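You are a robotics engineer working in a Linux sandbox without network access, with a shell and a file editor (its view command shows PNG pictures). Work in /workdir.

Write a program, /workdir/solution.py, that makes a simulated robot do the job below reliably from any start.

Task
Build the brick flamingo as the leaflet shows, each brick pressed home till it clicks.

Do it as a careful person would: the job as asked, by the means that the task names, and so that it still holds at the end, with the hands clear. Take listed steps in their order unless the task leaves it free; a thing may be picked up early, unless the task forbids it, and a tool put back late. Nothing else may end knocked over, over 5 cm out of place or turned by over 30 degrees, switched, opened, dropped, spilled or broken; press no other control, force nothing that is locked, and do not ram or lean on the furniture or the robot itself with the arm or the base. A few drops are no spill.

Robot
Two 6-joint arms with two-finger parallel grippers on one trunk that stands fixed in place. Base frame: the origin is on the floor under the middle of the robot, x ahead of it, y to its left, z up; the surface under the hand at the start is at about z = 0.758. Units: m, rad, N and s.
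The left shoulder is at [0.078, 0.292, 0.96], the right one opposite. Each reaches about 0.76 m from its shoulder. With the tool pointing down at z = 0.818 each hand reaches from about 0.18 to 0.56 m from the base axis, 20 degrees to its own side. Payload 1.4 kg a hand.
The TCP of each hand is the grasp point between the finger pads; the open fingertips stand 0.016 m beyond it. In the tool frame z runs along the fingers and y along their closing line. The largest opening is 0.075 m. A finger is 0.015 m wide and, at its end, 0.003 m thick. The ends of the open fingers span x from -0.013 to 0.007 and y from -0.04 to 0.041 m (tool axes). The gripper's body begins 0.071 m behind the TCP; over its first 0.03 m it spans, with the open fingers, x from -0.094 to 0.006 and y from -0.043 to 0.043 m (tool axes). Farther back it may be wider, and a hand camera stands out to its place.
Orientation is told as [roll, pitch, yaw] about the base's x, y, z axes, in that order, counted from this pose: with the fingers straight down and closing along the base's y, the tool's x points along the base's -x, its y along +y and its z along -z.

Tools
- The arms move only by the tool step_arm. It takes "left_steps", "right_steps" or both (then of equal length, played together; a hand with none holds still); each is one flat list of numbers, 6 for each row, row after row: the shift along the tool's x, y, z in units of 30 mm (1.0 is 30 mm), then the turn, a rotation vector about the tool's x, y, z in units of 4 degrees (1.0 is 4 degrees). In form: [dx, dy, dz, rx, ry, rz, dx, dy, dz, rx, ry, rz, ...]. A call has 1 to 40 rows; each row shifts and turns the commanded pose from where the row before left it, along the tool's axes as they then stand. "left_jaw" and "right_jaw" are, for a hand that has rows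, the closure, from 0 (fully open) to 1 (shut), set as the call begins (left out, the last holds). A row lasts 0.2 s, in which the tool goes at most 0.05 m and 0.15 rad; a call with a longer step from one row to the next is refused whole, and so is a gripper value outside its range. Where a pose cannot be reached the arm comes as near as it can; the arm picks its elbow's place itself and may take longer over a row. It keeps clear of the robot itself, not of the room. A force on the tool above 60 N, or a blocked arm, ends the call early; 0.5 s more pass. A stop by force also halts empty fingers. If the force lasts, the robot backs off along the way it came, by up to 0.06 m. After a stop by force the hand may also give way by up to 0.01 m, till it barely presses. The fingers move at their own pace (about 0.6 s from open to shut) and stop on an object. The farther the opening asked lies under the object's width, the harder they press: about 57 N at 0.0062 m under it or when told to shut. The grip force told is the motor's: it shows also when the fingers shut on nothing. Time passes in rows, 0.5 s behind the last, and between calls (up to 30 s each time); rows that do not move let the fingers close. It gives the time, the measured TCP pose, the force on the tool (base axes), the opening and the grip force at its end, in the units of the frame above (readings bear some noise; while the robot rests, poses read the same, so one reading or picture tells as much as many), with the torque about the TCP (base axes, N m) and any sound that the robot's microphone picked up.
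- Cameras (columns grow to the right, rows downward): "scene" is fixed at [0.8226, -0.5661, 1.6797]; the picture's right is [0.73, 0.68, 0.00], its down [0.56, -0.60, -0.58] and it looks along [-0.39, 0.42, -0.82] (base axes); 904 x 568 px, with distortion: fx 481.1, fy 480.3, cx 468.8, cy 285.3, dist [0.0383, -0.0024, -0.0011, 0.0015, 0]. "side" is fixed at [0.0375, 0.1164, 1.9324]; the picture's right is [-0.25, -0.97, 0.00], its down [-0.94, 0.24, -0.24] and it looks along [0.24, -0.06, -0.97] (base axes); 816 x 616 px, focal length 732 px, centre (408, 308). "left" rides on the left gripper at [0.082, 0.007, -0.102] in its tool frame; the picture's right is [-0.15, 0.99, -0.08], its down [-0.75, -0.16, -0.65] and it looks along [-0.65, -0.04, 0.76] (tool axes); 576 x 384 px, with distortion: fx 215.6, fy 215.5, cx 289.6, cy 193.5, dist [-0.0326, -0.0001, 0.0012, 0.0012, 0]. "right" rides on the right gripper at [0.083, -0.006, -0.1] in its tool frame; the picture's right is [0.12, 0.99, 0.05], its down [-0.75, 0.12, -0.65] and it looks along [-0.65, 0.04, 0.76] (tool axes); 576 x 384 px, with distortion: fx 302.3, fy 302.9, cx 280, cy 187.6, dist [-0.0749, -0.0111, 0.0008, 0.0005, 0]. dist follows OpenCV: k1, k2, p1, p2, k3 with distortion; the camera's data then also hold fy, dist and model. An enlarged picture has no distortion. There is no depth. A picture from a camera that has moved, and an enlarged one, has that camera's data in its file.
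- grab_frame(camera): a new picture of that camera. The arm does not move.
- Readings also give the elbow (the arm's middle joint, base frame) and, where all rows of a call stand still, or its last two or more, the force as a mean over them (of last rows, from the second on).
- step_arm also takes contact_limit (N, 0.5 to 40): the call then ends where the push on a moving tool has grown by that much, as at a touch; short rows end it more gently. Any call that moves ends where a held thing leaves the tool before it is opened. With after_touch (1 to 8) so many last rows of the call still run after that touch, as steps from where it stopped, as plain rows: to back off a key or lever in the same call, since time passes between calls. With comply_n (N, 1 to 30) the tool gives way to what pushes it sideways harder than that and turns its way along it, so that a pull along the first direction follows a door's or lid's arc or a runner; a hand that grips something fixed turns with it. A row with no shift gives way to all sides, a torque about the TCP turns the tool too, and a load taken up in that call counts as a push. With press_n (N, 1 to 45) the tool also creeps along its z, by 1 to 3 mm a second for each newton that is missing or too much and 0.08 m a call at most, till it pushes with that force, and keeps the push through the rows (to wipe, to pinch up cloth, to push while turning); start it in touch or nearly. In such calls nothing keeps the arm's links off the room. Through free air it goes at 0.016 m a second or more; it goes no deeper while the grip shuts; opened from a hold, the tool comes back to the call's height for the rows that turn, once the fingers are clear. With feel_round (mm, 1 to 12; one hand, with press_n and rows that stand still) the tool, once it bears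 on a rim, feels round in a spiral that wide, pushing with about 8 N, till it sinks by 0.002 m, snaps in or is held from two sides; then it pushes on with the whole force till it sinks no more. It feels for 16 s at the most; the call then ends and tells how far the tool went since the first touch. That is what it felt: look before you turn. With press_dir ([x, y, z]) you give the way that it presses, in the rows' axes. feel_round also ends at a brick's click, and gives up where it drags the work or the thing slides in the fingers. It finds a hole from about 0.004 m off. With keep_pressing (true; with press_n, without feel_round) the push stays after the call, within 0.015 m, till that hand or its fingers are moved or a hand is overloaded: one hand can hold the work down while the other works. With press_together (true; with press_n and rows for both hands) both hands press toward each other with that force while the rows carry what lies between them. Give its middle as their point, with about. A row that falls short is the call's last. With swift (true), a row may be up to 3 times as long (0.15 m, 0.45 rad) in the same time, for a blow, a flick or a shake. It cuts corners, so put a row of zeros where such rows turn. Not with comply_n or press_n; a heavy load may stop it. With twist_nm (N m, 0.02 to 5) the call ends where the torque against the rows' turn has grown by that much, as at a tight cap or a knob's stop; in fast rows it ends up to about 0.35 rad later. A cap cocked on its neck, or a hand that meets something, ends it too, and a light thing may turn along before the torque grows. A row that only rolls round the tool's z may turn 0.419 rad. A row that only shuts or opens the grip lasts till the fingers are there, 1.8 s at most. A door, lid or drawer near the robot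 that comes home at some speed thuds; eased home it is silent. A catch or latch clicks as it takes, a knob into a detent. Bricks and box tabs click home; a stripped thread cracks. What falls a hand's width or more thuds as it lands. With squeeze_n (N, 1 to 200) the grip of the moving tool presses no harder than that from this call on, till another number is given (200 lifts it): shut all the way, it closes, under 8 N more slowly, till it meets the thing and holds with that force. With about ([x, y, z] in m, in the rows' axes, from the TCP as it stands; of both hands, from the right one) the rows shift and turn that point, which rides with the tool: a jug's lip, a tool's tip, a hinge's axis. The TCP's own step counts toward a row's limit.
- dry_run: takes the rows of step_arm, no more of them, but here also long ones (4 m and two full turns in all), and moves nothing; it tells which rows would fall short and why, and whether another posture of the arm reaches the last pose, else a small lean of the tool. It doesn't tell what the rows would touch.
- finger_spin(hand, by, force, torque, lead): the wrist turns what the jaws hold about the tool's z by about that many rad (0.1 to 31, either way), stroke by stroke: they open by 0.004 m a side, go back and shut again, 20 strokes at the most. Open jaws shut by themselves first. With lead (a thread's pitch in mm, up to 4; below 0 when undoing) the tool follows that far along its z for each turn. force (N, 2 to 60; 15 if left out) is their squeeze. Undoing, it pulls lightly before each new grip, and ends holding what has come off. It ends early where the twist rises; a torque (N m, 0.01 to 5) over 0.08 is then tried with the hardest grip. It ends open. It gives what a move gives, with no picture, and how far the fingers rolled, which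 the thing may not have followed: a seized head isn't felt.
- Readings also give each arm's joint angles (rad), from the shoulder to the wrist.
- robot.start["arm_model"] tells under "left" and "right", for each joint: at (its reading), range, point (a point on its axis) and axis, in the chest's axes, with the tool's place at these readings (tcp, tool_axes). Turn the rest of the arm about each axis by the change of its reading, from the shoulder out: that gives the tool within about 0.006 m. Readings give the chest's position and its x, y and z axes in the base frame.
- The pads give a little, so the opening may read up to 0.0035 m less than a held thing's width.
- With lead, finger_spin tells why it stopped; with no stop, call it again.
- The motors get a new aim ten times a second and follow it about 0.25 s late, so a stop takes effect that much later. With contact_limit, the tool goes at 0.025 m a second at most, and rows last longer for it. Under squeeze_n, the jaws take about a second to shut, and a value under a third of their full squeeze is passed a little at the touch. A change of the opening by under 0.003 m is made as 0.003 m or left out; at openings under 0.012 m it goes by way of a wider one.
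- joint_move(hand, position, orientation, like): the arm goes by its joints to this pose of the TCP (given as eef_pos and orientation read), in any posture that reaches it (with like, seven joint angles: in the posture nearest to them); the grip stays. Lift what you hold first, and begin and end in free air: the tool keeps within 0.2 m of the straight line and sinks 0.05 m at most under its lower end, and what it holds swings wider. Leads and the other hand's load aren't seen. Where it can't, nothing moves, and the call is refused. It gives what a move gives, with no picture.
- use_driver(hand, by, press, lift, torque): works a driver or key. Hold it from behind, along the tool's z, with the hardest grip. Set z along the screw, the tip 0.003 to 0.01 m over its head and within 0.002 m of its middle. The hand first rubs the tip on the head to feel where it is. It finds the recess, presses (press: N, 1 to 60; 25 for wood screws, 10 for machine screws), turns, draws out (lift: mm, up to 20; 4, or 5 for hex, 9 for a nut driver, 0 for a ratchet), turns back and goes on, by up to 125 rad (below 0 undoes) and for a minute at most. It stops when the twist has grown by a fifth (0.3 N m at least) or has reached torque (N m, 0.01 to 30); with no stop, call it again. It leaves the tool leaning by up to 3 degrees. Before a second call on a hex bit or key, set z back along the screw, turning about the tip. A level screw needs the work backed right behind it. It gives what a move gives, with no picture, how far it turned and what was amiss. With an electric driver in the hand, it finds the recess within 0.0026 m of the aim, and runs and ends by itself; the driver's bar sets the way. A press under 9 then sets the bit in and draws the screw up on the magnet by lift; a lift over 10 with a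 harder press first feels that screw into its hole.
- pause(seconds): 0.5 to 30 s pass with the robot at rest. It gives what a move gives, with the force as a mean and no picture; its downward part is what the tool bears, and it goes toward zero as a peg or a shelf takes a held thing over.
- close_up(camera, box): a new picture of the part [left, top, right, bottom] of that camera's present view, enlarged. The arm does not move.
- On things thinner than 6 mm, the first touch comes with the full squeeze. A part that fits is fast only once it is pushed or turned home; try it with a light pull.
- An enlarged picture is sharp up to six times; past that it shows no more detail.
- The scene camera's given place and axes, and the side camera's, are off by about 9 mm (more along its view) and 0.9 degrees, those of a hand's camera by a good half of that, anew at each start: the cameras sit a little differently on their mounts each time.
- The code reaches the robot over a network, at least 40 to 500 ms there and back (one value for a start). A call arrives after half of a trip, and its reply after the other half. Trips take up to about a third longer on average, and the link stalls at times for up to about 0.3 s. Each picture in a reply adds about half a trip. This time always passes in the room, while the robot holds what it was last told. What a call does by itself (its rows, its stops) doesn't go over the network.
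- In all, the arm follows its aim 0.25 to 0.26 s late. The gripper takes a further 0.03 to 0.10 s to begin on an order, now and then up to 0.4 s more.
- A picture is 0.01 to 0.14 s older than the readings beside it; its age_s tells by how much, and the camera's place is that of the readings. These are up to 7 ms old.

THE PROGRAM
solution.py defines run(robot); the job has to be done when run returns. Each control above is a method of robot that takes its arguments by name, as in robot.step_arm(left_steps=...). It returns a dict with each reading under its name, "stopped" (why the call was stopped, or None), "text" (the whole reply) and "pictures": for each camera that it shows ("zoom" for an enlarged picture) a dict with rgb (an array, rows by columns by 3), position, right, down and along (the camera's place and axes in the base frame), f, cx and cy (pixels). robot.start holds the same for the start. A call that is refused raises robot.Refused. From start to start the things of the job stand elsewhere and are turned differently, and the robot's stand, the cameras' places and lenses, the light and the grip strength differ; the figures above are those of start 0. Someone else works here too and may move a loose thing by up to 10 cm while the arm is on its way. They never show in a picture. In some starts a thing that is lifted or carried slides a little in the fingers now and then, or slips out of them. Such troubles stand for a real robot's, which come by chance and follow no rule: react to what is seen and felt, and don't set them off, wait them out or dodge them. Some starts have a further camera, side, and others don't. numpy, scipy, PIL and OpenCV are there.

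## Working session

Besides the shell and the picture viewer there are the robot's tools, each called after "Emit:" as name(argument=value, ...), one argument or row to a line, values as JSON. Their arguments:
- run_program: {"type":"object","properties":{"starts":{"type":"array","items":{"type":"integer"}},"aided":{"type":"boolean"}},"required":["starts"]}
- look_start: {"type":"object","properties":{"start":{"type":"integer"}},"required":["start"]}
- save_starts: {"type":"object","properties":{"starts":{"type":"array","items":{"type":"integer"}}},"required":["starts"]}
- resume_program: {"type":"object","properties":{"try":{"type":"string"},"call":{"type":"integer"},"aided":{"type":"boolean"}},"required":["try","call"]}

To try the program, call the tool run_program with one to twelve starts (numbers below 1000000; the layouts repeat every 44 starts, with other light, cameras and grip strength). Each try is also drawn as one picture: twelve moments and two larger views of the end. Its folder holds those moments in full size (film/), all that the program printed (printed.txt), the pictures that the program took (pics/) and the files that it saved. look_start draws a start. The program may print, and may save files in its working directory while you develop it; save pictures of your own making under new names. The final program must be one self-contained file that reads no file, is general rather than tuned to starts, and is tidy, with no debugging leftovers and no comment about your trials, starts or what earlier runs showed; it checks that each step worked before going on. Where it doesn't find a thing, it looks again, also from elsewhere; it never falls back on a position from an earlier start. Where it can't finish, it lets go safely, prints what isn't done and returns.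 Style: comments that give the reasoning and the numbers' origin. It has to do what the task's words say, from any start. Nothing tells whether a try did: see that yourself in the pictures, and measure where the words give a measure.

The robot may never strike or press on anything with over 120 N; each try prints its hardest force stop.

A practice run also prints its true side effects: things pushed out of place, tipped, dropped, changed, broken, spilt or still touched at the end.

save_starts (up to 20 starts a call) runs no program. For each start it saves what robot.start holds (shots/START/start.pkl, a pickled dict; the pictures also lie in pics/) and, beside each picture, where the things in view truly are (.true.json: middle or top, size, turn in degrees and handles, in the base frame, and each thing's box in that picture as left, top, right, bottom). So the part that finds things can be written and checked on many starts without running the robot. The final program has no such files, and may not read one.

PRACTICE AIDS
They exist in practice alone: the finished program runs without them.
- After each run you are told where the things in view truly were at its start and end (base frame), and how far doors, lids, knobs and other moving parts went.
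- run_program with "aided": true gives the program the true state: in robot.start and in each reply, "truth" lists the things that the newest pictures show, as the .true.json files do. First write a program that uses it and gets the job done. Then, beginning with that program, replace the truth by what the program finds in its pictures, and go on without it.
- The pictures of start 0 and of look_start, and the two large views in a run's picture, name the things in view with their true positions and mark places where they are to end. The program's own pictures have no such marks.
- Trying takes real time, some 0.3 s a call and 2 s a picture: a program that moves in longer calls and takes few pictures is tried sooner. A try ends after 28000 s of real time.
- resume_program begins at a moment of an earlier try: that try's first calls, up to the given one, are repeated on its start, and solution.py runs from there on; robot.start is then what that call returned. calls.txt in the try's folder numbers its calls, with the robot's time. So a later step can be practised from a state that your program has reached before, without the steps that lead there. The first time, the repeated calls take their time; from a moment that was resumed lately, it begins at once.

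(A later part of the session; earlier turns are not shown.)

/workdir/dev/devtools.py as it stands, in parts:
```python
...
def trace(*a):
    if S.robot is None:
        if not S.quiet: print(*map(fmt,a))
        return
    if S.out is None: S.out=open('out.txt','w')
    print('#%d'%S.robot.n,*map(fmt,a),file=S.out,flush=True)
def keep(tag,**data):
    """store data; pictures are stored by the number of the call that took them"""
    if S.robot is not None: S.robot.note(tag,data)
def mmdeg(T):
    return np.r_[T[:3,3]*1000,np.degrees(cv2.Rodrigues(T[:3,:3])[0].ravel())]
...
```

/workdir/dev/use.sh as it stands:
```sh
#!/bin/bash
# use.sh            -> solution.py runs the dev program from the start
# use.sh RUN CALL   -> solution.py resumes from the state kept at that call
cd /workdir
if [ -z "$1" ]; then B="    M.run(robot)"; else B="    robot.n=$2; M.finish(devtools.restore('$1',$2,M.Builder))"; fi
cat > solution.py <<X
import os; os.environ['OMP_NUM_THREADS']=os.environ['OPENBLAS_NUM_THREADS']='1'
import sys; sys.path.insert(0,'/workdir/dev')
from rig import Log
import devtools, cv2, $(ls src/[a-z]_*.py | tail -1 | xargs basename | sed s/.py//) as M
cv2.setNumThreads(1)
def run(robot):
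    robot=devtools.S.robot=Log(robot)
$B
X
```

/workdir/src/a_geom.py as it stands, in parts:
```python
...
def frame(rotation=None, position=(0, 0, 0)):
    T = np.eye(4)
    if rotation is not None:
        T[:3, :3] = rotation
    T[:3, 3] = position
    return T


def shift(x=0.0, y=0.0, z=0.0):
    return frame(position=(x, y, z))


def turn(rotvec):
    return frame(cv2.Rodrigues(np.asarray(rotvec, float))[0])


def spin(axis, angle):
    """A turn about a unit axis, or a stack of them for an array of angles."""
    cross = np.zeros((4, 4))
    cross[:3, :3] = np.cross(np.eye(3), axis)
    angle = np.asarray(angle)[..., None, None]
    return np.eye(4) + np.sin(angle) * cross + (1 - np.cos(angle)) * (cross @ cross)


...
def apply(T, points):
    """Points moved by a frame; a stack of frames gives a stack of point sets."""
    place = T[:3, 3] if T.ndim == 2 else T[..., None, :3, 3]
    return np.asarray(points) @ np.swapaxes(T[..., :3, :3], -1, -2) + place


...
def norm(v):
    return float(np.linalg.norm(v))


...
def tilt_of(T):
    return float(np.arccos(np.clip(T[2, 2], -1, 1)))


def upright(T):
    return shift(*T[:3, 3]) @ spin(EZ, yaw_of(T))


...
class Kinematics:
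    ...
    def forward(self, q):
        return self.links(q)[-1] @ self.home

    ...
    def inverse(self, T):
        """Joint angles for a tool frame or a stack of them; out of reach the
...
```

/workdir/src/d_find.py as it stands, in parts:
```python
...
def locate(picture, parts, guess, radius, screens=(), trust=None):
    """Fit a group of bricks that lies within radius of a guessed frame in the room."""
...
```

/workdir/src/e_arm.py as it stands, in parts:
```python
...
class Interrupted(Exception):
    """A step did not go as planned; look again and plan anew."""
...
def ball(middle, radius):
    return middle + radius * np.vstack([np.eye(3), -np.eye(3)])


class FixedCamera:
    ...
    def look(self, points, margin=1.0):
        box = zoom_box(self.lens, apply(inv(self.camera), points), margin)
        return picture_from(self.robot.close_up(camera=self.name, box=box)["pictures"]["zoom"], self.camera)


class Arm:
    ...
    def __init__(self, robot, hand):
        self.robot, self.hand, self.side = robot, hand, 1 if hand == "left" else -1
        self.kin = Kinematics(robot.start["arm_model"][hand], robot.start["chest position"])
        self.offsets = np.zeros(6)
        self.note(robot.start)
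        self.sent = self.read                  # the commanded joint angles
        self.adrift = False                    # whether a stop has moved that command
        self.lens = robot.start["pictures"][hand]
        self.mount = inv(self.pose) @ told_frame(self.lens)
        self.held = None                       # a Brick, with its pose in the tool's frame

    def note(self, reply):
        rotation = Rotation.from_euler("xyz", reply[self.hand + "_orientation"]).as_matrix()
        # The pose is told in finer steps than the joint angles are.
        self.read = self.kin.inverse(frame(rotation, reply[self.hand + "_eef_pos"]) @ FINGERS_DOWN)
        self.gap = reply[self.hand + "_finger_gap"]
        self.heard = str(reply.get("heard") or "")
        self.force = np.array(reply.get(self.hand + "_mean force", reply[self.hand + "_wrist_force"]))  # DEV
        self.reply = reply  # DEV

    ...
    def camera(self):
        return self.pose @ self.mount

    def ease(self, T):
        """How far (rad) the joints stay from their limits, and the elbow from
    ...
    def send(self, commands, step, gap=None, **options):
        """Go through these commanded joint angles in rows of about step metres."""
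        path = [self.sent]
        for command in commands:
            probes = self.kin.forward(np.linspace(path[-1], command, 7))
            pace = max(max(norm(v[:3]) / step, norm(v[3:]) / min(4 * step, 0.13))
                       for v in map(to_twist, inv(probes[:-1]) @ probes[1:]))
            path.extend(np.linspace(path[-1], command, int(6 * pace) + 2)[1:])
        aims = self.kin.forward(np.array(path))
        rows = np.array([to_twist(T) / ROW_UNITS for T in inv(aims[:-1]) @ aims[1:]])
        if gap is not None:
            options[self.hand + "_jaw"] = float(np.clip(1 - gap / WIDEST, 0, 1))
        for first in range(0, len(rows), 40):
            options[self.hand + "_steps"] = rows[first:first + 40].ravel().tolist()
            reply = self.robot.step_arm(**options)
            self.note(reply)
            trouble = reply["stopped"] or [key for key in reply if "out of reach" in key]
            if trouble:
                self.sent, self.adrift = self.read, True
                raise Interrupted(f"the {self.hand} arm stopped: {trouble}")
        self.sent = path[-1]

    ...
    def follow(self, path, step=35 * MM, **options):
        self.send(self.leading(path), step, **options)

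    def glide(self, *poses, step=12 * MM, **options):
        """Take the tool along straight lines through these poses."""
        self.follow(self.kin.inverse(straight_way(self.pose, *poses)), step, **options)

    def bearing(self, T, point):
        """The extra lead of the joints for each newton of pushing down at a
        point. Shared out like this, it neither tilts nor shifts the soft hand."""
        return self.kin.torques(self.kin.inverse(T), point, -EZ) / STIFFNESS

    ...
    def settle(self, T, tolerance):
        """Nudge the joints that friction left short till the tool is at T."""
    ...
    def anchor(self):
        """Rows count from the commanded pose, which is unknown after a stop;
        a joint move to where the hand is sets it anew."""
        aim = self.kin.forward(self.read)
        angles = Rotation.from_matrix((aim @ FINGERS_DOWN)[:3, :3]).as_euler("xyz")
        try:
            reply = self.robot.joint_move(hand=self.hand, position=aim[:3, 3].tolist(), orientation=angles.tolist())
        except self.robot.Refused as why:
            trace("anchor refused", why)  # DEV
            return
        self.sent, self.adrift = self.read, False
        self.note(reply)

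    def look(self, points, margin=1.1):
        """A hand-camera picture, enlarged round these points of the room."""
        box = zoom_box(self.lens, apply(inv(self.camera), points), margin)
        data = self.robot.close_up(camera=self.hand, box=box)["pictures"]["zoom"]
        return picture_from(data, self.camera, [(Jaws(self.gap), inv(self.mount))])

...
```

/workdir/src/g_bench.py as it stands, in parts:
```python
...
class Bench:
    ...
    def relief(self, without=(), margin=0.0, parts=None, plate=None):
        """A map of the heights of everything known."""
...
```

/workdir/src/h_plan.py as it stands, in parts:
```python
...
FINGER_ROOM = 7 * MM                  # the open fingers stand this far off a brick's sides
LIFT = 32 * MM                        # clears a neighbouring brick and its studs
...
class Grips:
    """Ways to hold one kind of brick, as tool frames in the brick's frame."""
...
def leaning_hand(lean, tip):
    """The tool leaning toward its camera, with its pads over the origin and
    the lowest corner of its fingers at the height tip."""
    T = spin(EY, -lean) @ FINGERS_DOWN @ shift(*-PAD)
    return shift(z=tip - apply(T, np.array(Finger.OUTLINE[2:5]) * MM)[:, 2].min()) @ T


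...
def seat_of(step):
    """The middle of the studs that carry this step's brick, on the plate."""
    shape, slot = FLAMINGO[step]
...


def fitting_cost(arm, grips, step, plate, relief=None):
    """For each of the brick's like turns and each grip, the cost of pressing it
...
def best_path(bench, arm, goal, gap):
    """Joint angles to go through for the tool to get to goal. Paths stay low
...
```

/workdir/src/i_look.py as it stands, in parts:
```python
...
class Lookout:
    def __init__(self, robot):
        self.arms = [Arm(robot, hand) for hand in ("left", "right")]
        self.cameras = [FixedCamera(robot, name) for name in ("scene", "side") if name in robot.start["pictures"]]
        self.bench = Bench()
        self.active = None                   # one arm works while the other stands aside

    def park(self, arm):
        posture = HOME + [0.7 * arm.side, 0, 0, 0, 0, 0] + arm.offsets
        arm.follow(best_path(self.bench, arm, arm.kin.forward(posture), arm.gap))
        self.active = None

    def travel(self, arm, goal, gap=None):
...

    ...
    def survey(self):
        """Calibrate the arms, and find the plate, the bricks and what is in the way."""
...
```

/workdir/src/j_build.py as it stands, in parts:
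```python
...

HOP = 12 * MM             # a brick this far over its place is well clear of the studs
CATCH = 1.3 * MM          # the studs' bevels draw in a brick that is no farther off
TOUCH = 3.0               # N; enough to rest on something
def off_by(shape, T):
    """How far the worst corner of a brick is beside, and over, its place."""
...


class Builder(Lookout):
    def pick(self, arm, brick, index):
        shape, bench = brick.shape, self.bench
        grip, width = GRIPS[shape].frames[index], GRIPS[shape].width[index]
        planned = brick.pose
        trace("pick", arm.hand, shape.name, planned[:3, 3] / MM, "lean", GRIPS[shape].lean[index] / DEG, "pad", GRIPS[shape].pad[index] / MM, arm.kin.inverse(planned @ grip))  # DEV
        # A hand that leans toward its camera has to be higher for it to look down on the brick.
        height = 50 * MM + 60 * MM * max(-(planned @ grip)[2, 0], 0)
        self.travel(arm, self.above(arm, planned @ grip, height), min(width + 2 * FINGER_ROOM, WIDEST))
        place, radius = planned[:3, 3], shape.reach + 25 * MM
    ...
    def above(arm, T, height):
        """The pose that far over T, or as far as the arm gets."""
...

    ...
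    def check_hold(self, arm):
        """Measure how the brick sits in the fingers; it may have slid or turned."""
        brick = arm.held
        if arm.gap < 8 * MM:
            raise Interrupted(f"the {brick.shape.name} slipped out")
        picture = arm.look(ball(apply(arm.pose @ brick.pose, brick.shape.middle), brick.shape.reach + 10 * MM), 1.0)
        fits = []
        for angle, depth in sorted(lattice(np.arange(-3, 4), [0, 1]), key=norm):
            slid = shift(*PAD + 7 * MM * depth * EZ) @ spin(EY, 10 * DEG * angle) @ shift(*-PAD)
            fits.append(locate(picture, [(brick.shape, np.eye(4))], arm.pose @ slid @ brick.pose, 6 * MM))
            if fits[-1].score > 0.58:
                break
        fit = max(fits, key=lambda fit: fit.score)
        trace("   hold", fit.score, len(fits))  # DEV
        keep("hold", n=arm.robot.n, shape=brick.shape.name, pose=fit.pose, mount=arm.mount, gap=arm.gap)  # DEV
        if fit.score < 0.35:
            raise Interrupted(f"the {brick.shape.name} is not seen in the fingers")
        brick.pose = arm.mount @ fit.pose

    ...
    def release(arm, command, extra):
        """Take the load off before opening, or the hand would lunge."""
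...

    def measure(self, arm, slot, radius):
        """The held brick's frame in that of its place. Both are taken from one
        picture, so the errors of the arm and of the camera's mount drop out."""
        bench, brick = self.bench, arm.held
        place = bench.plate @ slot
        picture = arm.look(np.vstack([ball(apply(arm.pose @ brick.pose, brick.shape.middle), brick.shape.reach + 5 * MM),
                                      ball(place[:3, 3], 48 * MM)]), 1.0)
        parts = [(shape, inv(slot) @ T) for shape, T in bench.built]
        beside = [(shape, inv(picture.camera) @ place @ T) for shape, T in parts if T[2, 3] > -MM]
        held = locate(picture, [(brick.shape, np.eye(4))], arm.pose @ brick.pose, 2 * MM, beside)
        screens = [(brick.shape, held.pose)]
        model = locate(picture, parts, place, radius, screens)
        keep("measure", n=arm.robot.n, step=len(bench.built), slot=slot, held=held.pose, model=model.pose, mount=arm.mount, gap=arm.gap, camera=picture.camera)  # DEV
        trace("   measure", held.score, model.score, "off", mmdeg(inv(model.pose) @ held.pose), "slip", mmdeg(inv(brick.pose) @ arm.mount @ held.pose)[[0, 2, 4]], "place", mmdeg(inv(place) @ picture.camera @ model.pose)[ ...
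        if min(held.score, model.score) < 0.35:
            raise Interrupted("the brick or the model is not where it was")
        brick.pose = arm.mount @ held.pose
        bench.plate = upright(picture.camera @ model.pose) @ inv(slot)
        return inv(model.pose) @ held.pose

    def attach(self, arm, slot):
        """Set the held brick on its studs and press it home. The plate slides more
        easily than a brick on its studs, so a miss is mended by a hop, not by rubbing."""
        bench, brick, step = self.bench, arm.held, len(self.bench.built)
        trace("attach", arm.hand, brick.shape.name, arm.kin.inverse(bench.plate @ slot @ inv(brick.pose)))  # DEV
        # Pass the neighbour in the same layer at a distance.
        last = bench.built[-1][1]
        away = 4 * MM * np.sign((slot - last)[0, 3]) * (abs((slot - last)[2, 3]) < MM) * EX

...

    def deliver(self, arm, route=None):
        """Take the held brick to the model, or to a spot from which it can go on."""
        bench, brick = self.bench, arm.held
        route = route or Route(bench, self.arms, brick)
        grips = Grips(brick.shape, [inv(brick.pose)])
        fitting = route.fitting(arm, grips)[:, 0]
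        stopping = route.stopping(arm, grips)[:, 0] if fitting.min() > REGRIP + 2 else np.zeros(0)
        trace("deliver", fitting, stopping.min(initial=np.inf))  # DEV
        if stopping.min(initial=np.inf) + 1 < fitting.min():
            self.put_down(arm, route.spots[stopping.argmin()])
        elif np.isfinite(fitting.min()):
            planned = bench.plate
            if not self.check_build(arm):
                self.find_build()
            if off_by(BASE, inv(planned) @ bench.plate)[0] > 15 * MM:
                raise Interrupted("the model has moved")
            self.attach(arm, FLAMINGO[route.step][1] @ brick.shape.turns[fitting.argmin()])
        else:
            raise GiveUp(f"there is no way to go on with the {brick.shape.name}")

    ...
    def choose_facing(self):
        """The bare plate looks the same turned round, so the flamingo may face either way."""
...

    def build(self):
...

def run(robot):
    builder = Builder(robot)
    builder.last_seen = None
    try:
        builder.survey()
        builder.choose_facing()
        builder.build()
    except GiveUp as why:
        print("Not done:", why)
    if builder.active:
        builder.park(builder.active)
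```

```bash
cd /workdir
python3 - <<'X'
import re
p='src/e_arm.py'; s=open(p).read()
s=s.replace('''        self.gap = reply[self.hand + "_finger_gap"]
''','''        self.gap, self.posture = reply[self.hand + "_finger_gap"], list(reply[self.hand + "_joint angles"])
''')
s=s.replace('''            reply = self.robot.joint_move(hand=self.hand, position=aim[:3, 3].tolist(), orientation=angles.tolist())
''','''            reply = self.robot.joint_move(hand=self.hand, position=aim[:3, 3].tolist(),
                                          orientation=angles.tolist(), like=self.posture)
''')
s=s.replace('''        path = [self.sent]
        for command in commands:
''','''        path = [self.sent]
        for command in np.clip(commands, *self.range):
''')
s=s.replace('''        self.offsets = np.zeros(6)
''','''        self.range = self.kin.limits.T + [[0.02], [-0.02]]
        self.range[0, 2] = 9 * DEG - self.kin.fore_angle      # the elbow stays short of straight
        self.offsets = np.zeros(6)
''')
open(p,'w').write(s)

p='src/j_build.py'; s=open(p).read()
a=s.index('    def attach(self'); b=s.index('    def deliver(self')
s=s[:a]+'''    def tool_for(self, arm, slot, move):
        """The tool pose that holds the brick that far (in the plate's axes) from its place."""
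        T = self.bench.plate @ shift(*move) @ slot @ inv(arm.held.pose)
        if arm.ease(T) < 0:
            raise Interrupted("the brick's place is out of reach with this grip")
        return T

    def line_up(self, arm, slot, away, command):
        """Bring the brick to hover where the shoulder alone can lower it onto its
        studs; friction then keeps the other joints still. Gives the shoulder's turn.

        A small correction would be swallowed by friction or end in a jerk. So each
        one repeats the whole approach, on which the joints lag as they did before.
        """
        low, side, top = arm.kin.inverse(np.array([self.tool_for(arm, slot, move) for move in
                                                   (HOVER * EZ, away + (HOVER + 4 * MM) * EZ, away + LIFT * EZ)]))
        approach = np.array([side, top, top + WIND_UP, top, side, low]) - low
        for attempt in range(14):
            arm.send(command + approach, 7 * MM)
            off = self.measure(arm, slot, 5 * MM)
            place = arm.pose @ arm.held.pose @ inv(off)
            turns = np.linspace(-0.01, 0.06, 141)
            lowered = inv(place) @ arm.kin.forward(arm.joints + np.outer(turns, SHOULDER)) @ arm.held.pose
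            touch = np.abs(lowered[:, 2, 3] - STUD_HEIGHT).argmin()
            miss = off_by(arm.held.shape, lowered[touch])[0]
            trace("   hover", attempt, "miss", miss / MM, mmdeg(lowered[touch]), "resid", (arm.read - command) * 1000)  # DEV
            if miss < (0.7 + 0.06 * attempt) * MM and tilt_of(lowered[touch]) < (1 + 0.1 * attempt) * DEG:
                return turns[touch]
            change = arm.kin.inverse(place @ shift(z=STUD_HEIGHT) @ inv(arm.held.pose)) - arm.joints
            change -= SHOULDER * (HOVER - STUD_HEIGHT) / norm((place[:3, 3] - arm.kin.base)[:2])
            command = command + change * (1 if miss > 2.5 * MM or not attempt else 0.6)
        raise Interrupted(f"the {arm.held.shape.name} could not be lined up with its studs")

    def attach(self, arm, slot):
        """Set the held brick on its studs and press it home. The plate slides more
        easily than a brick on its studs, so a miss is mended in the air, not by rubbing."""
        bench, brick, step = self.bench, arm.held, len(self.bench.built)
        trace("attach", arm.hand, brick.shape.name, arm.kin.inverse(bench.plate @ slot @ inv(brick.pose)))  # DEV
        # Pass a neighbour in the same layer at a distance.
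        beside = (slot - bench.built[-1][1])[:3, 3]
        touching = abs(beside[0]) < brick.shape.half[0] + bench.built[-1][0].half[0] + MM and abs(beside[2]) < MM
        away = 8 * MM * np.sign(beside[0]) * touching * EX
        self.travel(arm, self.tool_for(arm, slot, away + LIFT * EZ))
        self.check_hold(arm)
        self.measure(arm, slot, 7 * MM)
        hover = arm.kin.inverse(self.tool_for(arm, slot, away / 2 + (HOVER + 3 * MM) * EZ)) - arm.offsets
        for _ in range(5):
            turn_down = self.line_up(arm, slot, away, hover)
            hover, push = arm.sent, arm.bearing(arm.pose, apply(bench.plate, seat_of(step)))
            landed = hover + turn_down * SHOULDER
            sink = arm.kin.inverse(shift(z=-STUD_HEIGHT) @ arm.pose) - arm.joints
            arm.send([landed + TOUCH * push * SHOULDER], 3 * MM)
            trace("   landed", arm.heard)  # DEV
            clicked = "click" in arm.heard
            off = self.measure(arm, slot, 5 * MM)
            for force in (12, 26, 42):
                if off_by(brick.shape, off)[0] > CATCH + 0.7 * MM:
                    break
                arm.send([landed + sink + force * push] * 3 + [landed + sink], 7 * MM)
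                trace("   press", force, arm.heard)  # DEV
                clicked |= "click" in arm.heard
                off = self.measure(arm, slot, 6 * MM)
                if clicked and off_by(brick.shape, off)[1] < 1.5 * MM:
                    break
            if off[2, 3] < STUD_HEIGHT / 2 and off_by(brick.shape, off)[0] < 2 * CATCH:
                keep("home", n=arm.robot.n, clicked=clicked)  # DEV
                self.release(arm, landed + sink - TOUCH * push, 5 * MM if brick.shape is GREEN_PLATE else 2 * FINGER_ROOM)
                arm.glide(self.above(arm, arm.pose, LIFT), step=8 * MM)
                bench.built = FLAMINGO[:step + 1]
                if not clicked:
                    self.press_top(arm, step)
                return
        raise Interrupted(f"the {brick.shape.name} did not go onto its studs")

    def press_top(self, arm, step):
        """Press a brick that sits on its studs home with the fingertips on two of its own."""
        bench, (shape, slot) = self.bench, FLAMINGO[step]
        seat = apply(inv(slot), seat_of(step))
        for aside, force in ((0, 30), (0, 50), (6, 50), (-6, 50)):
            along = np.clip(seat[0] + aside * MM, *shape.studs.centres[[0, -1], 0])
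            touches = Grips(shape, [shift(along) @ spin(EZ, heading * DEG) @ leaning_hand(lean * DEG, shape.studs.top + 5 * MM)
                                    for heading in range(0, 360, 180 if len(shape.studs.centres) == 2 else 90)
                                    for lean in range(-30, 31, 10)])
            touches.width[:] = STUD_GAP
            cost = fitting_cost(arm, touches, step, bench.plate, bench.relief())[0]
            touch = slot @ touches.frames[cost.argmin()]
            self.travel(arm, self.above(arm, bench.plate @ touch, 20 * MM), STUD_GAP)
            picture = arm.look(ball((bench.plate @ slot)[:3, 3], 48 * MM), 1.0)
            fit = locate(picture, bench.built, bench.plate, 7 * MM)
            trace("   top", fit.score, mmdeg(inv(bench.plate) @ picture.camera @ fit.pose))  # DEV
            bench.plate = upright(picture.camera @ fit.pose @ slot) @ inv(slot)
            arm.glide(bench.plate @ touch)
            arm.settle(bench.plate @ touch, 1.5 * MM)
            trace("   top settled", mmdeg(inv(bench.plate @ touch) @ arm.pose))  # DEV
            landed = arm.sent + arm.kin.inverse(shift(z=-5 * MM) @ arm.pose) - arm.joints
            push = arm.bearing(arm.pose, apply(bench.plate @ slot, along * EX))
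            arm.send([landed] + [landed + force * push] * 3 + [landed], 7 * MM)
            trace("   top press", force, arm.heard, mmdeg(inv(bench.plate @ touch) @ arm.pose))  # DEV
            clicked = "click" in arm.heard
            arm.glide(self.above(arm, arm.pose, LIFT), step=8 * MM)
            if clicked:
                return

'''+s[b:]
s=s.replace('''HOP = 12 * MM             # a brick this far over its place is well clear of the studs
''','''HOVER = 8 * MM            # a brick this far over its place is just clear of the studs
STUD_GAP = 13 * MM        # at this opening the fingertips stand on two neighbouring studs
SHOULDER = np.eye(6)[1]
# A swing of each joint (rad) that is sure to make it slide both ways; it raises the hand.
WIND_UP = np.array([18, -20, -65, 45, 36, 36]) * 1e-3
''')
s=s.replace('''        brick.pose = arm.mount @ held.pose
        bench.plate = upright(picture.camera @ model.pose) @ inv(slot)
        return inv(model.pose) @ held.pose
''','''        brick.pose = arm.mount @ unbevelled(held.pose)
        bench.plate = upright(picture.camera @ model.pose) @ inv(slot)
        return inv(model.pose) @ unbevelled(held.pose)
''').replace('mmdeg(inv(model.pose) @ held.pose), "slip", mmdeg(inv(brick.pose) @ arm.mount @ held.pose)','mmdeg(inv(model.pose) @ unbevelled(held.pose)), "slip", mmdeg(inv(brick.pose) @ arm.mount @ unbevelled(held.pose))')
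s=s.replace("brick.pose = arm.mount @ fit.pose","brick.pose = arm.mount @ unbevelled(fit.pose)")
s=s.replace('''class Builder(Lookout):
''','''def unbevelled(T):
    """Bevelled edges make a single brick look 0.7 % smaller, and so farther from the camera."""
    return frame(T[:3, :3], 0.993 * T[:3, 3])


class Builder(Lookout):
''')
a=s.index('def run(robot)')
s=s[:a]+'''def finish(builder):
    try:
        if builder.bench.plate is None:
            builder.survey()
            builder.choose_facing()
        builder.build()
    except GiveUp as why:
        print("Not done:", why)
    if builder.active and not builder.active.held:
        builder.park(builder.active)


def run(robot):
    finish(Builder(robot))
'''
open(p,'w').write(s)
p='src/i_look.py'; s=open(p).read()
s=s.replace('''        self.active = None                   # one arm works while the other stands aside
''','''        self.active = None                   # one arm works while the other stands aside
        self.last_seen = None                # where the next brick went missing
''')
s=s.replace('''        arm.follow(best_path(self.bench, arm, arm.kin.forward(posture), arm.gap))
''','''        arm.follow(best_path(self.bench, arm, arm.kin.forward(posture), arm.gap))
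        arm.anchor()
''')
open(p,'w').write(s)
X
dev/use.sh; python3 -c "import solution"
```

```text
(no output)
```

Emit:
run_program(
  starts=[9,13],
)

```text
start 9: the program ran to its end; ended at 456 s after 311 calls; force stops 0; side effects: none; picture: runs/022_start9/film.png
truly, at the start (base frame, m): light blue base plate middle [0.412, 0.054, 0.767], turned -94.0 degrees; light green two-by-two building plate middle [0.375, 0.296, 0.772], turned 152.0 degrees; orange round brick middle [0.329, 0.317, 0.778], turned -146.0 degrees; orange round brick middle [0.238, 0.269, 0.773], turned 121.0 degrees; orange round brick middle [0.281, -0.427, 0.773], turned 144.0 degrees; orange round brick middle [0.481, -0.064, 0.773], turned -72.0 degrees; pink two-by-six brick middle [0.451, 0.268, 0.778], turned 105.0 degrees; pink two-by-four brick middle [0.462, -0.314, 0.778], turned 180.0 degrees; white two-by-two sloped brick middle [0.532, 0.346, 0.773], turned -149.0 degrees; pink round brick middle [0.241, 0.473, 0.773], turned -93.0 degrees; red two-by-two sloped brick middle [0.386, -0.234, 0.778], turned -90.0 degrees; pink round brick middle [0.463, -0.138, 0.778], turned 24.0 degrees; pink two-by-three brick middle [0.32, -0.062, 0.773], turned -2.0 degrees; white one-by-two brick middle [0.357, 0.227, 0.778], turned 79.0 degrees; black two-by-two sloped brick middle [0.259, 0.083, 0.773], turned 175.0 degrees; pink two-by-two building plate middle [0.262, -0.006, 0.767], turned 39.0 degrees
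truly, at the end (base frame, m): light blue base plate middle [0.41, 0.054, 0.767], turned -92.0 degrees; light green two-by-two building plate middle [0.439, -0.012, 0.774], turned -2.0 degrees; orange round brick middle [0.409, 0.038, 0.799], turned 88.0 degrees; orange round brick middle [0.411, 0.086, 0.78], turned -2.0 degrees; orange round brick middle [0.411, 0.086, 0.799], turned -2.0 degrees; orange round brick middle [0.409, 0.038, 0.78], turned -2.0 degrees; pink two-by-six brick middle [0.41, 0.054, 0.818], turned 87.0 degrees; pink two-by-four brick middle [0.462, -0.314, 0.778], turned 180.0 degrees; white two-by-two sloped brick middle [0.532, 0.346, 0.773], turned -149.0 degrees; pink round brick middle [0.241, 0.473, 0.773], turned -93.0 degrees; red two-by-two sloped brick middle [0.386, -0.234, 0.778], turned -90.0 degrees; pink round brick middle [0.463, -0.138, 0.778], turned 24.0 degrees; pink two-by-three brick middle [0.32, -0.062, 0.773], turned -2.0 degrees; white one-by-two brick middle [0.357, 0.226, 0.778], turned 79.0 degrees; black two-by-two sloped brick middle [0.259, 0.083, 0.773], turned 175.0 degrees; pink two-by-two building plate middle [0.262, -0.006, 0.767], turned 39.0 degrees
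Not done: the white slope cannot be brought to its place

start 13: the program ran to its end; ended at 884 s after 549 calls; force stops 0; side effects: flamingo is still touched; picture: runs/022_start13/film.png
truly, at the start (base frame, m): light blue base plate middle [0.364, 0.142, 0.768], turned -91.0 degrees; light green two-by-two building plate middle [0.305, 0.362, 0.773], turned -2.0 degrees; orange round brick middle [0.239, 0.16, 0.774], turned -18.0 degrees; orange round brick middle [0.176, 0.558, 0.774], turned -121.0 degrees; orange round brick middle [0.507, -0.045, 0.779], turned 5.0 degrees; orange round brick middle [0.372, -0.385, 0.774], turned -177.0 degrees; pink two-by-six brick middle [0.461, 0.504, 0.776], turned -93.0 degrees; pink two-by-four brick middle [0.456, 0.024, 0.774], turned -118.0 degrees; white two-by-two sloped brick middle [0.249, 0.057, 0.774], turned 156.0 degrees; pink round brick middle [0.268, 0.246, 0.782], turned 152.0 degrees; red two-by-two sloped brick middle [0.277, -0.019, 0.774], turned -130.0 degrees; pink round brick middle [0.44, -0.232, 0.779], turned -128.0 degrees; pink two-by-three brick middle [0.573, -0.37, 0.774], turned 129.0 degrees; white one-by-two brick middle [0.181, 0.264, 0.774], turned 125.0 degrees; black two-by-two sloped brick middle [0.467, 0.161, 0.774], turned -174.0 degrees; pink two-by-two building plate middle [0.378, 0.013, 0.768], turned 32.0 degrees
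truly, at the end (base frame, m): light blue base plate middle [0.36, 0.143, 0.768], turned -90.0 degrees; light green two-by-two building plate middle [0.391, 0.078, 0.774], turned -90.0 degrees; orange round brick middle [0.36, 0.127, 0.781], turned -90.0 degrees; orange round brick middle [0.177, 0.56, 0.819], turned -121.0 degrees; orange round brick middle [0.36, 0.175, 0.781], turned 90.0 degrees; orange round brick middle [0.372, -0.385, 0.774], turned -177.0 degrees; pink two-by-six brick middle [0.461, 0.504, 0.776], turned -93.0 degrees; pink two-by-four brick middle [0.456, 0.024, 0.774], turned -118.0 degrees; white two-by-two sloped brick middle [0.249, 0.057, 0.774], turned 156.0 degrees; pink round brick middle [0.268, 0.246, 0.782], turned 152.0 degrees; red two-by-two sloped brick middle [0.277, -0.019, 0.774], turned -130.0 degrees; pink round brick middle [0.44, -0.231, 0.779], turned -128.0 degrees; pink two-by-three brick middle [0.573, -0.37, 0.774], turned 129.0 degrees; white one-by-two brick middle [0.181, 0.264, 0.774], turned 125.0 degrees; black two-by-two sloped brick middle [0.467, 0.161, 0.774], turned -174.0 degrees; pink two-by-two building plate middle [0.378, 0.013, 0.768], turned 32.0 degrees
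Not done: there is no way to go on with the orange round brick
```

```bash
cd /workdir; grep -A400 "state, built 0" runs/022_start9/out.txt | cut -c1-170 | head -150
```

```text
#125 -- state, built 0 t 141 cpu 20.7
#125 search done, missing ()
#125 plan (1.29)
#125 pick left green 2x2 plate [375 298 761] lean 0 pad [0.00 0.00 9.50] [0.10 0.52 0.47 -0.98 -0.00 0.97]
#127    again green 2x2 plate 0.953 True [1.93 -1.48 1.07] 0.921 ((green 2x2 plate 220)) 220
#129    down 0.905 [-0.81 -1.42 -0.95] [-0.75 0.71 2.78]
#130    settled [-0.07 -0.20 0.59]
#133    hold 0.782 1
#133    held [-0.38 0.61 -0.13 0.07 1.26 -0.21] 30.8
#133 deliver [1.26 inf inf inf] inf
#135    build ((0.988 1.09))
#135 attach left green 2x2 plate [-0.76 1.24 -0.91 -0.32 0.02 -0.88]
#137    hold 0.85 1
#138    measure 0.877 0.891 off [2.45 -2.36 34 0.15 -0.83 0.16] slip [0.45 0.55 -0.27] place [-2.14 2.78 1.41 -0.33] F -0.5
#140    measure 0.872 0.879 off [0.60 -4.42 20 -1.13 -0.35 0.85] slip [0.05 0.06 -0.07] place [-0.60 0.06 -0.21 -0.01] F 1.6
#140    hover 0 miss 4.84 [4.58 0.31 4.20 0.35 -1.58 0.84] resid [2.70 -5.73 -23 14 10 13]
#142    measure 0.852 0.902 off [0.03 0.24 4.44 -0.31 0.08 -0.06] slip [-0.05 -0.10 -0.09] place [-0.01 0.05 0.21 0.07] F 0
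#142    hover 1 miss 0.35 [0.09 0.31 4.20 -0.29 0.06 -0.06] resid [2.23 -11 0.41 -1.32 9.99 11]
#143    landed 
#144    measure 0.814 0.898 off [-0.17 1.02 4.16 0.23 0.17 -0.23] slip [0.18 0.20 0.07] place [0.27 0.25 -0.35 0.00] F 2.8
#145    press 12 
#146    measure 0.844 0.904 off [-0.16 0.98 4.06 -0.13 0.20 -0.49] slip [-0.03 0.02 0.20] place [0.31 -0.40 0.05 0.01] F 3.4
#147    press 26 click
#148    measure 0.798 0.902 off [-0.48 0.23 -0.38 0.20 0.06 -0.11] slip [-0.46 -0.51 -0.41] place [-1.17 0.78 0.51 -0.16] F 2.5
#151 BUILT 1
#151 -- state, built 1 t 192 cpu 22.8
#151 search done, missing ()
#151 plan (1.14)
#151 pick right orange round brick [481 -68 756] lean 0 pad [0.00 0.00 16] [0.57 1.15 -0.73 -0.42 -0.00 0.80]
#155    again orange round brick 0.953 True [-1.90 -0.93 0.81] 0.529 ((orange round brick 185)) 185
#157    down 0.817 [-0.30 -1.36 -0.58] [-0.71 1.30 3.11]
#161    settled [-0.17 -0.32 0.61]
#164    hold 0.739 1
#164    held [0.70 -0.72 0.92 0.06 0.53 -0.37] 30.4
#164 deliver [inf 0.43 inf 0.33] inf
#166    build ((0.929 1.06))
#166 attach right orange round brick [0.86 0.95 -0.37 -0.59 -0.01 1.73]
#168    hold 0.809 1
#169    measure 0.804 0.976 off [0.03 1.57 31 -0.44 0.20 -0.37] slip [-0.00 0.09 0.06] place [-1.29 -1.83 -1.55 0.09] F 1.9
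#171    measure 0.794 0.953 off [-2.89 7.50 19 0.46 -0.37 0.93] slip [0.05 0.10 0.05] place [2.16 -2.06 -0.05 -0.43] F 2.2
#171    hover 0 miss 7.38 [-6.48 2.76 4.27 -0.97 0.78 0.92] resid [5.51 -12 -11 8.62 5.72 2.04]
#173    measure 0.825 0.938 off [1.14 1.71 7.34 0.30 -0.45 0.16] slip [-0.09 -0.27 -0.16] place [-0.39 -0.01 -0.22 0.01] F 1.4
#173    hover 1 miss 0.885 [0.38 0.73 4.36 0.01 -0.22 0.16] resid [6.15 -9.82 -13 9.18 5.42 4.76]
#175    measure 0.805 0.938 off [0.56 1.26 7.90 0.45 -0.42 0.03] slip [0.05 0.08 -0.02] place [0.17 -0.30 0.11 0.02] F 2.3
#175    hover 2 miss 0.4 [-0.39 0.05 4.24 0.09 -0.13 0.03] resid [5.82 -15 -4.17 3.07 5.86 4.65]
#176    landed 
#177    measure 0.773 0.927 off [0.03 -0.12 3.32 0.07 -0.03 -0.02] slip [-0.04 -0.00 0.06] place [-0.54 -0.34 -1.02 -0.10] F 3.7
#178    press 12 click
#179    measure 0.792 0.945 off [-0.03 -0.13 0.25 -0.26 0.12 0.11] slip [-0.08 -0.11 0.09] place [-0.05 -0.07 0.65 0.00] F 2.4
#182 BUILT 2
#182 -- state, built 2 t 243 cpu 25.3
#182 search done, missing ()
#182 plan (0.92)
#182 pick left orange round brick [237 270 759] lean 0 pad [0.00 0.00 16] [-0.14 0.16 0.97 -1.14 0.00 0.13]
#186    again orange round brick 0.904 True [0.39 0.09 -0.60] 0.415 ((orange round brick 174)) 174
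#188    down 0.852 [-0.17 -0.17 -0.32] [-2.06 0.55 1.37]
#190    settled [-0.57 -0.07 -0.72]
#193    hold 0.751 1
#193    held [0.50 -0.18 1.55 0.13 0.25 -0.34] 30.8
#193 deliver [inf 0.21 0.26 0.22] inf
#195    build ((0.921 1.03))
#195 attach left orange round brick [-0.66 0.73 0.04 -0.77 -0.00 -1.48]
#197    hold 0.753 1
#198    measure 0.77 0.878 off [1.19 0.96 30 -0.24 0.06 0.14] slip [-0.04 0.10 0.14] place [0.03 -0.94 -0.14 0.23] F 2.2
#200    measure 0.756 0.883 off [-5.44 -1.82 18 -0.18 0.99 0.61] slip [-0.07 0.11 -0.03] place [0.91 1.12 -0.22 -0.25] F 1.1
#200    hover 0 miss 5.64 [-0.33 -5.44 4.29 -1.30 -0.61 0.61] resid [5.42 -9.44 -10 7.17 4.62 2.57]
#202    measure 0.763 0.882 off [-1.22 0.84 7.93 0.32 0.48 0.15] slip [0.03 -0.11 0.04] place [0.31 0.25 0.51 0.10] F 1.3
#202    hover 1 miss 0.37 [0.24 -0.20 4.24 0.01 0.04 0.15] resid [4.61 -12 -9.17 7.89 4.73 7.92]
#203    landed 
#204    measure 0.732 0.869 off [0.17 0.14 2.99 0.18 0.11 -0.12] slip [0.03 -0.05 -0.01] place [0.72 -0.41 -0.42 0.22] F 3.1
#205    press 12 click
#206    measure 0.75 0.855 off [0.03 0.06 0.15 0.13 -0.07 -0.12] slip [-0.13 0.24 -0.11] place [-0.16 0.02 0.09 -0.01] F 3.5
#209 BUILT 3
#209 -- state, built 3 t 288 cpu 27.5
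#209 search done, missing ()
#209 plan (0.835)
#209 pick left orange round brick [328 319 763] lean 0 pad [0.00 0.00 13] [0.14 0.42 0.60 -1.02 -0.00 0.44]
#211    again orange round brick 0.923 True [1.92 -0.94 -0.68] 0.73 ((orange round brick 181)) 181
#213    down 0.876 [-0.08 -2.13 -0.23] [-1.66 1.27 1.77]
#215    settled [-0.97 0.17 -0.32]
#218    hold 0.809 1
#218    held [0.47 0.42 1.54 0.68 0.52 -0.39] 30.8
#218 deliver [inf 0.30 0.32 inf] inf
#220    build ((0.98 1.05) (0.98 1.05) (0.98 1.05))
#220 attach left orange round brick [-0.73 0.90 -0.33 -0.55 0.00 -0.88]
#222    hold 0.797 1
#223    measure 0.763 0.891 off [-1.94 -1.82 31 -0.36 -0.22 0.31] slip [-0.05 0.27 0.02] place [2.73 1.09 0.68 -0.44] F -0.7
#225    measure 0.806 0.882 off [-3.37 -0.54 19 0.16 1.11 0.63] slip [-0.03 0.00 0.07] place [-0.26 0.68 -0.07 -0.00] F 1.4
#225    hover 0 miss 4.48 [1.01 -4.15 4.34 -1.10 -0.41 0.62] resid [2.61 -17 -1.92 0.52 6.36 6.18]
#227    measure 0.773 0.879 off [-1.53 0.72 7.29 -0.20 0.28 0.02] slip [0.02 -0.25 -0.05] place [0.52 0.19 -0.11 -0.04] F 0.7
#227    hover 1 miss 0.629 [-0.62 -0.04 4.38 -0.45 -0.04 0.02] resid [1.91 -9.37 -13 10 8.32 7.64]
#228    landed 
#229    measure 0.761 0.879 off [0.18 0.21 3.20 -0.40 -0.11 -0.11] slip [0.01 -0.11 -0.04] place [-0.52 -0.57 -0.56 0.17] F 3.9
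#230    press 12 click
#231    measure 0.769 0.879 off [0.13 -0.98 1.09 -0.82 -0.20 -0.45] slip [-0.02 1.04 -0.17] place [0.09 0.08 0.37 -0.02] F 3.6
#234 BUILT 4
#234 -- state, built 4 t 330 cpu 30
#234 search done, missing ()
#234 plan (1.33)
#234 pick right orange round brick [277 -435 759] lean 0 pad [0.00 0.00 16] [-0.60 0.39 0.65 -1.04 0.00 -0.29]
#238    again orange round brick 0.944 True [0.25 -0.96 0.41] 0.937 ((orange round brick 186)) 186
#240    down 0.841 [-1.02 -0.26 -0.33] [-1.57 0.84 2.11]
#241    settled [0.72 -0.02 -0.10]
#244    hold 0.81 1
#244    held [-0.25 -0.77 1.19 0.39 -0.97 -0.09] 30.8
#244 deliver [0.63 inf inf inf] inf
#246    build ((0.896 0.944) (0.896 0.944))
#246 attach right orange round brick [0.91 1.08 -0.69 -0.38 -0.02 1.94]
#248    hold 0.831 1
#249    measure 0.779 0.89 off [-2.09 -0.06 29 0.20 1.01 -0.24] slip [-0.00 0.08 -0.04] place [1.46 2.03 1.80 0.26] F -0.5
#251    measure 0.81 0.879 off [6.26 4.67 19 0.05 0.10 1.14] slip [-0.04 -0.09 0.21] place [-2.44 -1.79 -1.54 -0.55] F 2
#251    hover 0 miss 8.12 [2.16 7.42 4.19 1.04 1.47 1.13] resid [4.67 -8.71 -9.90 12 9.48 5.45]
#253    measure 0.795 0.867 off [1.05 0.02 4.64 -0.46 -0.07 -0.12] slip [0.01 -0.18 0.06] place [-0.25 0.29 0.11 0.07] F 1.3
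#253    hover 1 miss 1.02 [0.98 0.07 4.39 -0.44 -0.05 -0.12] resid [6.61 -8.76 2.04 0.61 7.34 3.13]
#255    measure 0.815 0.859 off [2.53 -0.88 11 -0.58 -0.54 0.27] slip [-0.01 0.07 -0.04] place [-0.00 -0.24 -0.63 -0.08] F 0.3
#255    hover 2 miss 0.855 [0.62 0.43 4.42 -0.13 0.09 0.26] resid [7.46 -12 -6.73 7.15 6.17 6.71]
#257    measure 0.76 0.866 off [1.15 -0.11 6.89 -0.18 -0.26 -0.03] slip [-0.04 -0.09 0.15] place [0.02 0.13 0.30 0.12] F 1.4
#257    hover 3 miss 0.595 [0.44 0.38 4.42 -0.01 -0.03 -0.03] resid [6.81 -13 2.49 -0.02 9.31 7.08]
#258    landed 
#259    measure 0.763 0.856 off [-0.08 0.18 3.20 -0.08 0.12 -0.12] slip [0.05 -0.06 -0.09] place [-0.09 -0.70 -0.44 -0.31] F 3.7
#260    press 12 click
#261    measure 0.736 0.866 off [-0.07 -0.75 0.81 -0.72 -0.10 -0.25] slip [0.02 0.84 -0.19] place [-0.60 -0.39 0.65 -0.11] F 1.4
#264 BUILT 5
#264 -- state, built 5 t 390 cpu 33.1
#264 search done, missing ()
#264 plan (0.975)
#264 pick left pink 2x6 brick [452 268 762] lean 0 pad [-8.00 0.00 13] [-0.16 0.72 0.09 -0.81 0.00 -1.15]
#268    again pink 2x6 brick 0.819 True [-1.39 -1.46 0.12] 0.369 ((pink 2x6 brick 414)) 414
#270    down 0.796 [-0.12 -0.14 0.13] [-0.74 -0.54 2.07]
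#272    settled [-0.60 -0.35 0.37]
#275    hold 0.738 1
#275    held [-0.92 -0.41 1.18 0.15 0.30 0.32] 30.8
#275 deliver [inf 0.29] inf
#277    build ((0.462 0.377) (0.537 0.32) (0.854 0.942))
#277 attach left pink 2x6 brick [-0.68 0.80 -0.24 -0.56 -0.01 -0.94]
#279    hold 0.754 1
#280    measure 0.767 0.886 off [-0.82 -0.87 31 -0.14 -0.32 0.55] slip [0.06 -0.09 -0.05] place [0.44 -1.25 0.02 -0.22] F -0.5
#282    measure 0.765 0.891 off [-0.62 3.75 19 1.13 -0.23 0.46] slip [-0.01 -0.07 0.11] place [0.67 -0.14 -0.12 -0.09] F 2.2
#282    hover 0 miss 3.84 [-3.65 -0.41 4.22 -0.51 0.97 0.45] resid [2.17 -16 -4.50 1.83 6.76 6.13]
#284    measure 0.774 0.921 off [-0.18 1.28 7.55 0.22 -0.17 0.08] slip [-0.05 0.07 -0.00] place [0.32 -0.40 -0.04 -0.04] F 2
#284    hover 1 miss 0.982 [-0.89 0.31 4.28 -0.15 0.10 0.08] resid [3.18 -11 -11 9.71 5.92 5.45]
#286    measure 0.789 0.9 off [0.83 0.45 7.69 0.54 -0.22 0.08] slip [0.02 -0.03 -0.03] place [-0.16 0.41 0.08 0.04] F 1.4
#286    hover 2 miss 0.647 [0.06 -0.57 4.22 0.15 0.07 0.08] resid [2.61 -15 -3.82 2.57 5.70 8.01]
#287    landed 
#288    measure 0.772 0.924 off [0.58 -0.11 4.88 0.33 -0.22 0.04] slip [0.03 0.00 0.01] place [-0.35 -0.56 -0.34 -0.04] F 4.4
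#289    press 12 
#290    measure 0.78 0.923 off [0.58 -0.18 4.78 0.28 -0.11 -0.05] slip [-0.01 0.01 -0.02] place [0.24 0.44 0.23 0.01] F 6.7
#291    press 26 
#292    measure 0.774 0.933 off [0.58 -0.15 4.75 0.25 -0.12 -0.12] slip [0.01 -0.01 0.01] place [-0.14 0.11 0.01 0.02] F 4.3
#293    press 42 
```

```bash
cd /workdir && grep -A40 "^#293" runs/022_start9/out.txt | cut -c1-150; echo; grep -A900 "state, built 0" runs/022_start13/out.txt | grep -v "hold\|search done\|down\|settled\|again\| build " | sed 's/ slip.*place/ pl/; s/resid.*//' | cut -c1-130 | awk 'NR<=30 || /INTERR|BUILT|pick|put|deliver|attach|plan/'
```

```text
#293    press 42 
#294    measure 0.784 0.917 off [0.59 -0.15 4.78 0.27 -0.08 -0.13] slip [-0.03 -0.00 0.02] place [-0.14 0.01 -0.03 0.02] F 5.4
#296    measure 0.788 0.917 off [0.40 1.37 6.14 0.34 -0.26 0.52] slip [-0.01 0.02 0.02] place [0.00 -1.52 0.27 -0.25] F 0.8
#296    hover 0 miss 1.26 [0.00 0.82 4.30 0.13 -0.11 0.52] resid [2.28 -13 -0.62 0.58 8.29 12]
#298    measure 0.769 0.914 off [1.78 1.16 7.78 0.32 -0.31 -0.16] slip [0.05 -0.01 -0.06] place [-0.55 0.16 -0.24 -0.02] F 1
#298    hover 1 miss 1.1 [1.03 0.13 4.31 -0.08 -0.02 -0.16] resid [3.29 -10 -5.83 3.79 4.58 8.22]
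#300    measure 0.771 0.918 off [0.85 0.66 7.87 0.31 -0.20 0.11] slip [-0.02 0.01 0.00] place [0.11 0.07 0.13 -0.09] F 2.3
#300    hover 2 miss 0.53 [0.05 -0.43 4.20 -0.10 0.11 0.11] resid [2.58 -12 -2.40 2.16 5.93 10]
#301    landed 
#302    measure 0.778 0.928 off [0.12 -0.13 4.77 0.27 -0.06 -0.04] slip [-0.03 -0.01 0.04] place [-0.36 -0.33 -0.24 0.11] F 3.9
#303    press 12 
#304    measure 0.78 0.91 off [-0.25 -0.17 4.17 0.41 0.36 -0.08] slip [0.04 -0.00 0.00] place [0.22 0.03 0.09 -0.01] F 4.8
#305    press 26 click
#306    measure 0.775 0.923 off [-0.47 0.08 0.79 0.19 0.17 -0.19] slip [0.02 0.02 -0.12] place [0.19 -0.15 -0.01 0.00] F 4.2
#309 BUILT 6
#309 -- state, built 6 t 506 cpu 37.8
#309 search done, missing ()
#309 plan (inf)

#437 -- state, built 0 t 549 cpu 51.8
#437 plan (0.621)
#437 pick left green 2x2 plate [286 374 765] lean 0 pad [0.00 0.00 9.50] [0.27 0.34 0.73 -1.07 -0.00 -0.26]
#445    held [1.55 -0.33 -0.17 -0.31 -0.31 -0.84] 30.7
#445 deliver [inf inf 0.24 0.25] inf
#447 attach left green 2x2 plate [-0.65 0.74 0.04 -0.78 0.01 -0.88]
#450    measure 0.853 0.861 off [-0.82 -0.50 33 0.16 0.70 0.03] pl [-0.69 0.79 0.07 0.17] F 1.1
#452    measure 0.839 0.845 off [-1.47 3.13 17 0.92 0.43 0.48] pl [0.49 -0.49 -0.35 0.06] F 0.8
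#452    hover 0 miss 5.97 [-5.52 -1.82 4.27 -0.65 1.68 0.48] 
#454    measure 0.798 0.874 off [2.63 0.16 6.66 0.31 -0.43 -0.14] pl [-0.26 0.34 0.38 0.05] F 2.7
#454    hover 1 miss 2.06 [1.85 -0.78 4.26 0.01 -0.20 -0.14] 
#456    measure 0.842 0.866 off [-0.26 2.26 9.07 0.41 -0.54 0.09] pl [0.24 -0.40 -0.37 -0.15] F 0.9
#456    hover 2 miss 1.86 [-1.79 0.39 4.28 -0.18 -0.08 0.09] 
#458    measure 0.82 0.862 off [1.42 3.63 8.11 0.36 -0.16 -0.02] pl [0.13 0.10 -0.07 -0.06] F 1.4
#458    hover 3 miss 2.13 [0.18 2.12 4.21 -0.11 0.21 -0.02] 
#460    measure 0.831 0.873 off [1.42 0.54 8.83 0.41 -0.14 -0.17] pl [0.02 -0.04 0.09 0.16] F 2.2
#460    hover 4 miss 1.3 [-0.06 -1.26 4.23 -0.15 0.31 -0.16] 
#462    measure 0.813 0.876 off [0.86 1.70 8.28 0.65 -0.53 0.41] pl [0.45 0.08 0.25 -0.12] F 3
#462    hover 5 miss 0.592 [-0.44 0.11 4.23 0.16 -0.14 0.42] 
#463    landed 
#464    measure 0.81 0.888 off [-0.22 -0.09 3.45 -0.11 -0.02 -0.04] pl [-0.62 -0.90 -0.70 0.12] F 3.5
#465    press 12 click
#466    measure 0.744 0.877 off [0.06 -0.06 0.26 0.09 -0.09 0.13] pl [0.12 0.37 0.39 -0.00] F 3.2
#469 BUILT 1
#469 -- state, built 1 t 621 cpu 54.4
#469 plan (0.861)
#469 pick left orange round brick [229 167 762] lean 0 pad [0.00 0.00 16] [-0.64 0.26 0.82 -1.08 0.00 0.11]
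#478    held [0.22 -0.37 1.39 0.30 -0.59 0.18] 30.7
#478 deliver [inf 0.16 0.18 0.34] inf
#480 attach left orange round brick [-0.62 0.52 0.40 -0.92 0.01 -1.17]
#500 BUILT 2
#500 plan (1.57)
#500 pick left orange round brick [504 -25 764] lean 10 pad [-0.00 0.00 17] [-0.51 1.20 -0.81 -0.45 -0.16 1.95]
#508 INTERRUPTED something keeps the fingers from the orange round brick
#510 plan (2.36)
#510 pick left orange round brick [518 -29 773] lean 10 pad [0.00 0.00 17] [-0.74 1.26 -0.97 -0.37 0.16 -2.03]
#522 deliver [0.65 inf inf 0.63] inf
#524 attach left orange round brick [-0.52 0.61 0.28 -0.75 0.13 -0.73]
#538 BUILT 3
#538 plan (0.718)
#538 pick left orange round brick [149 566 766] lean 0 pad [0.00 0.00 13] [1.22 0.46 0.52 -0.98 -0.00 -0.16]
#549 deliver [inf inf inf inf] inf
```

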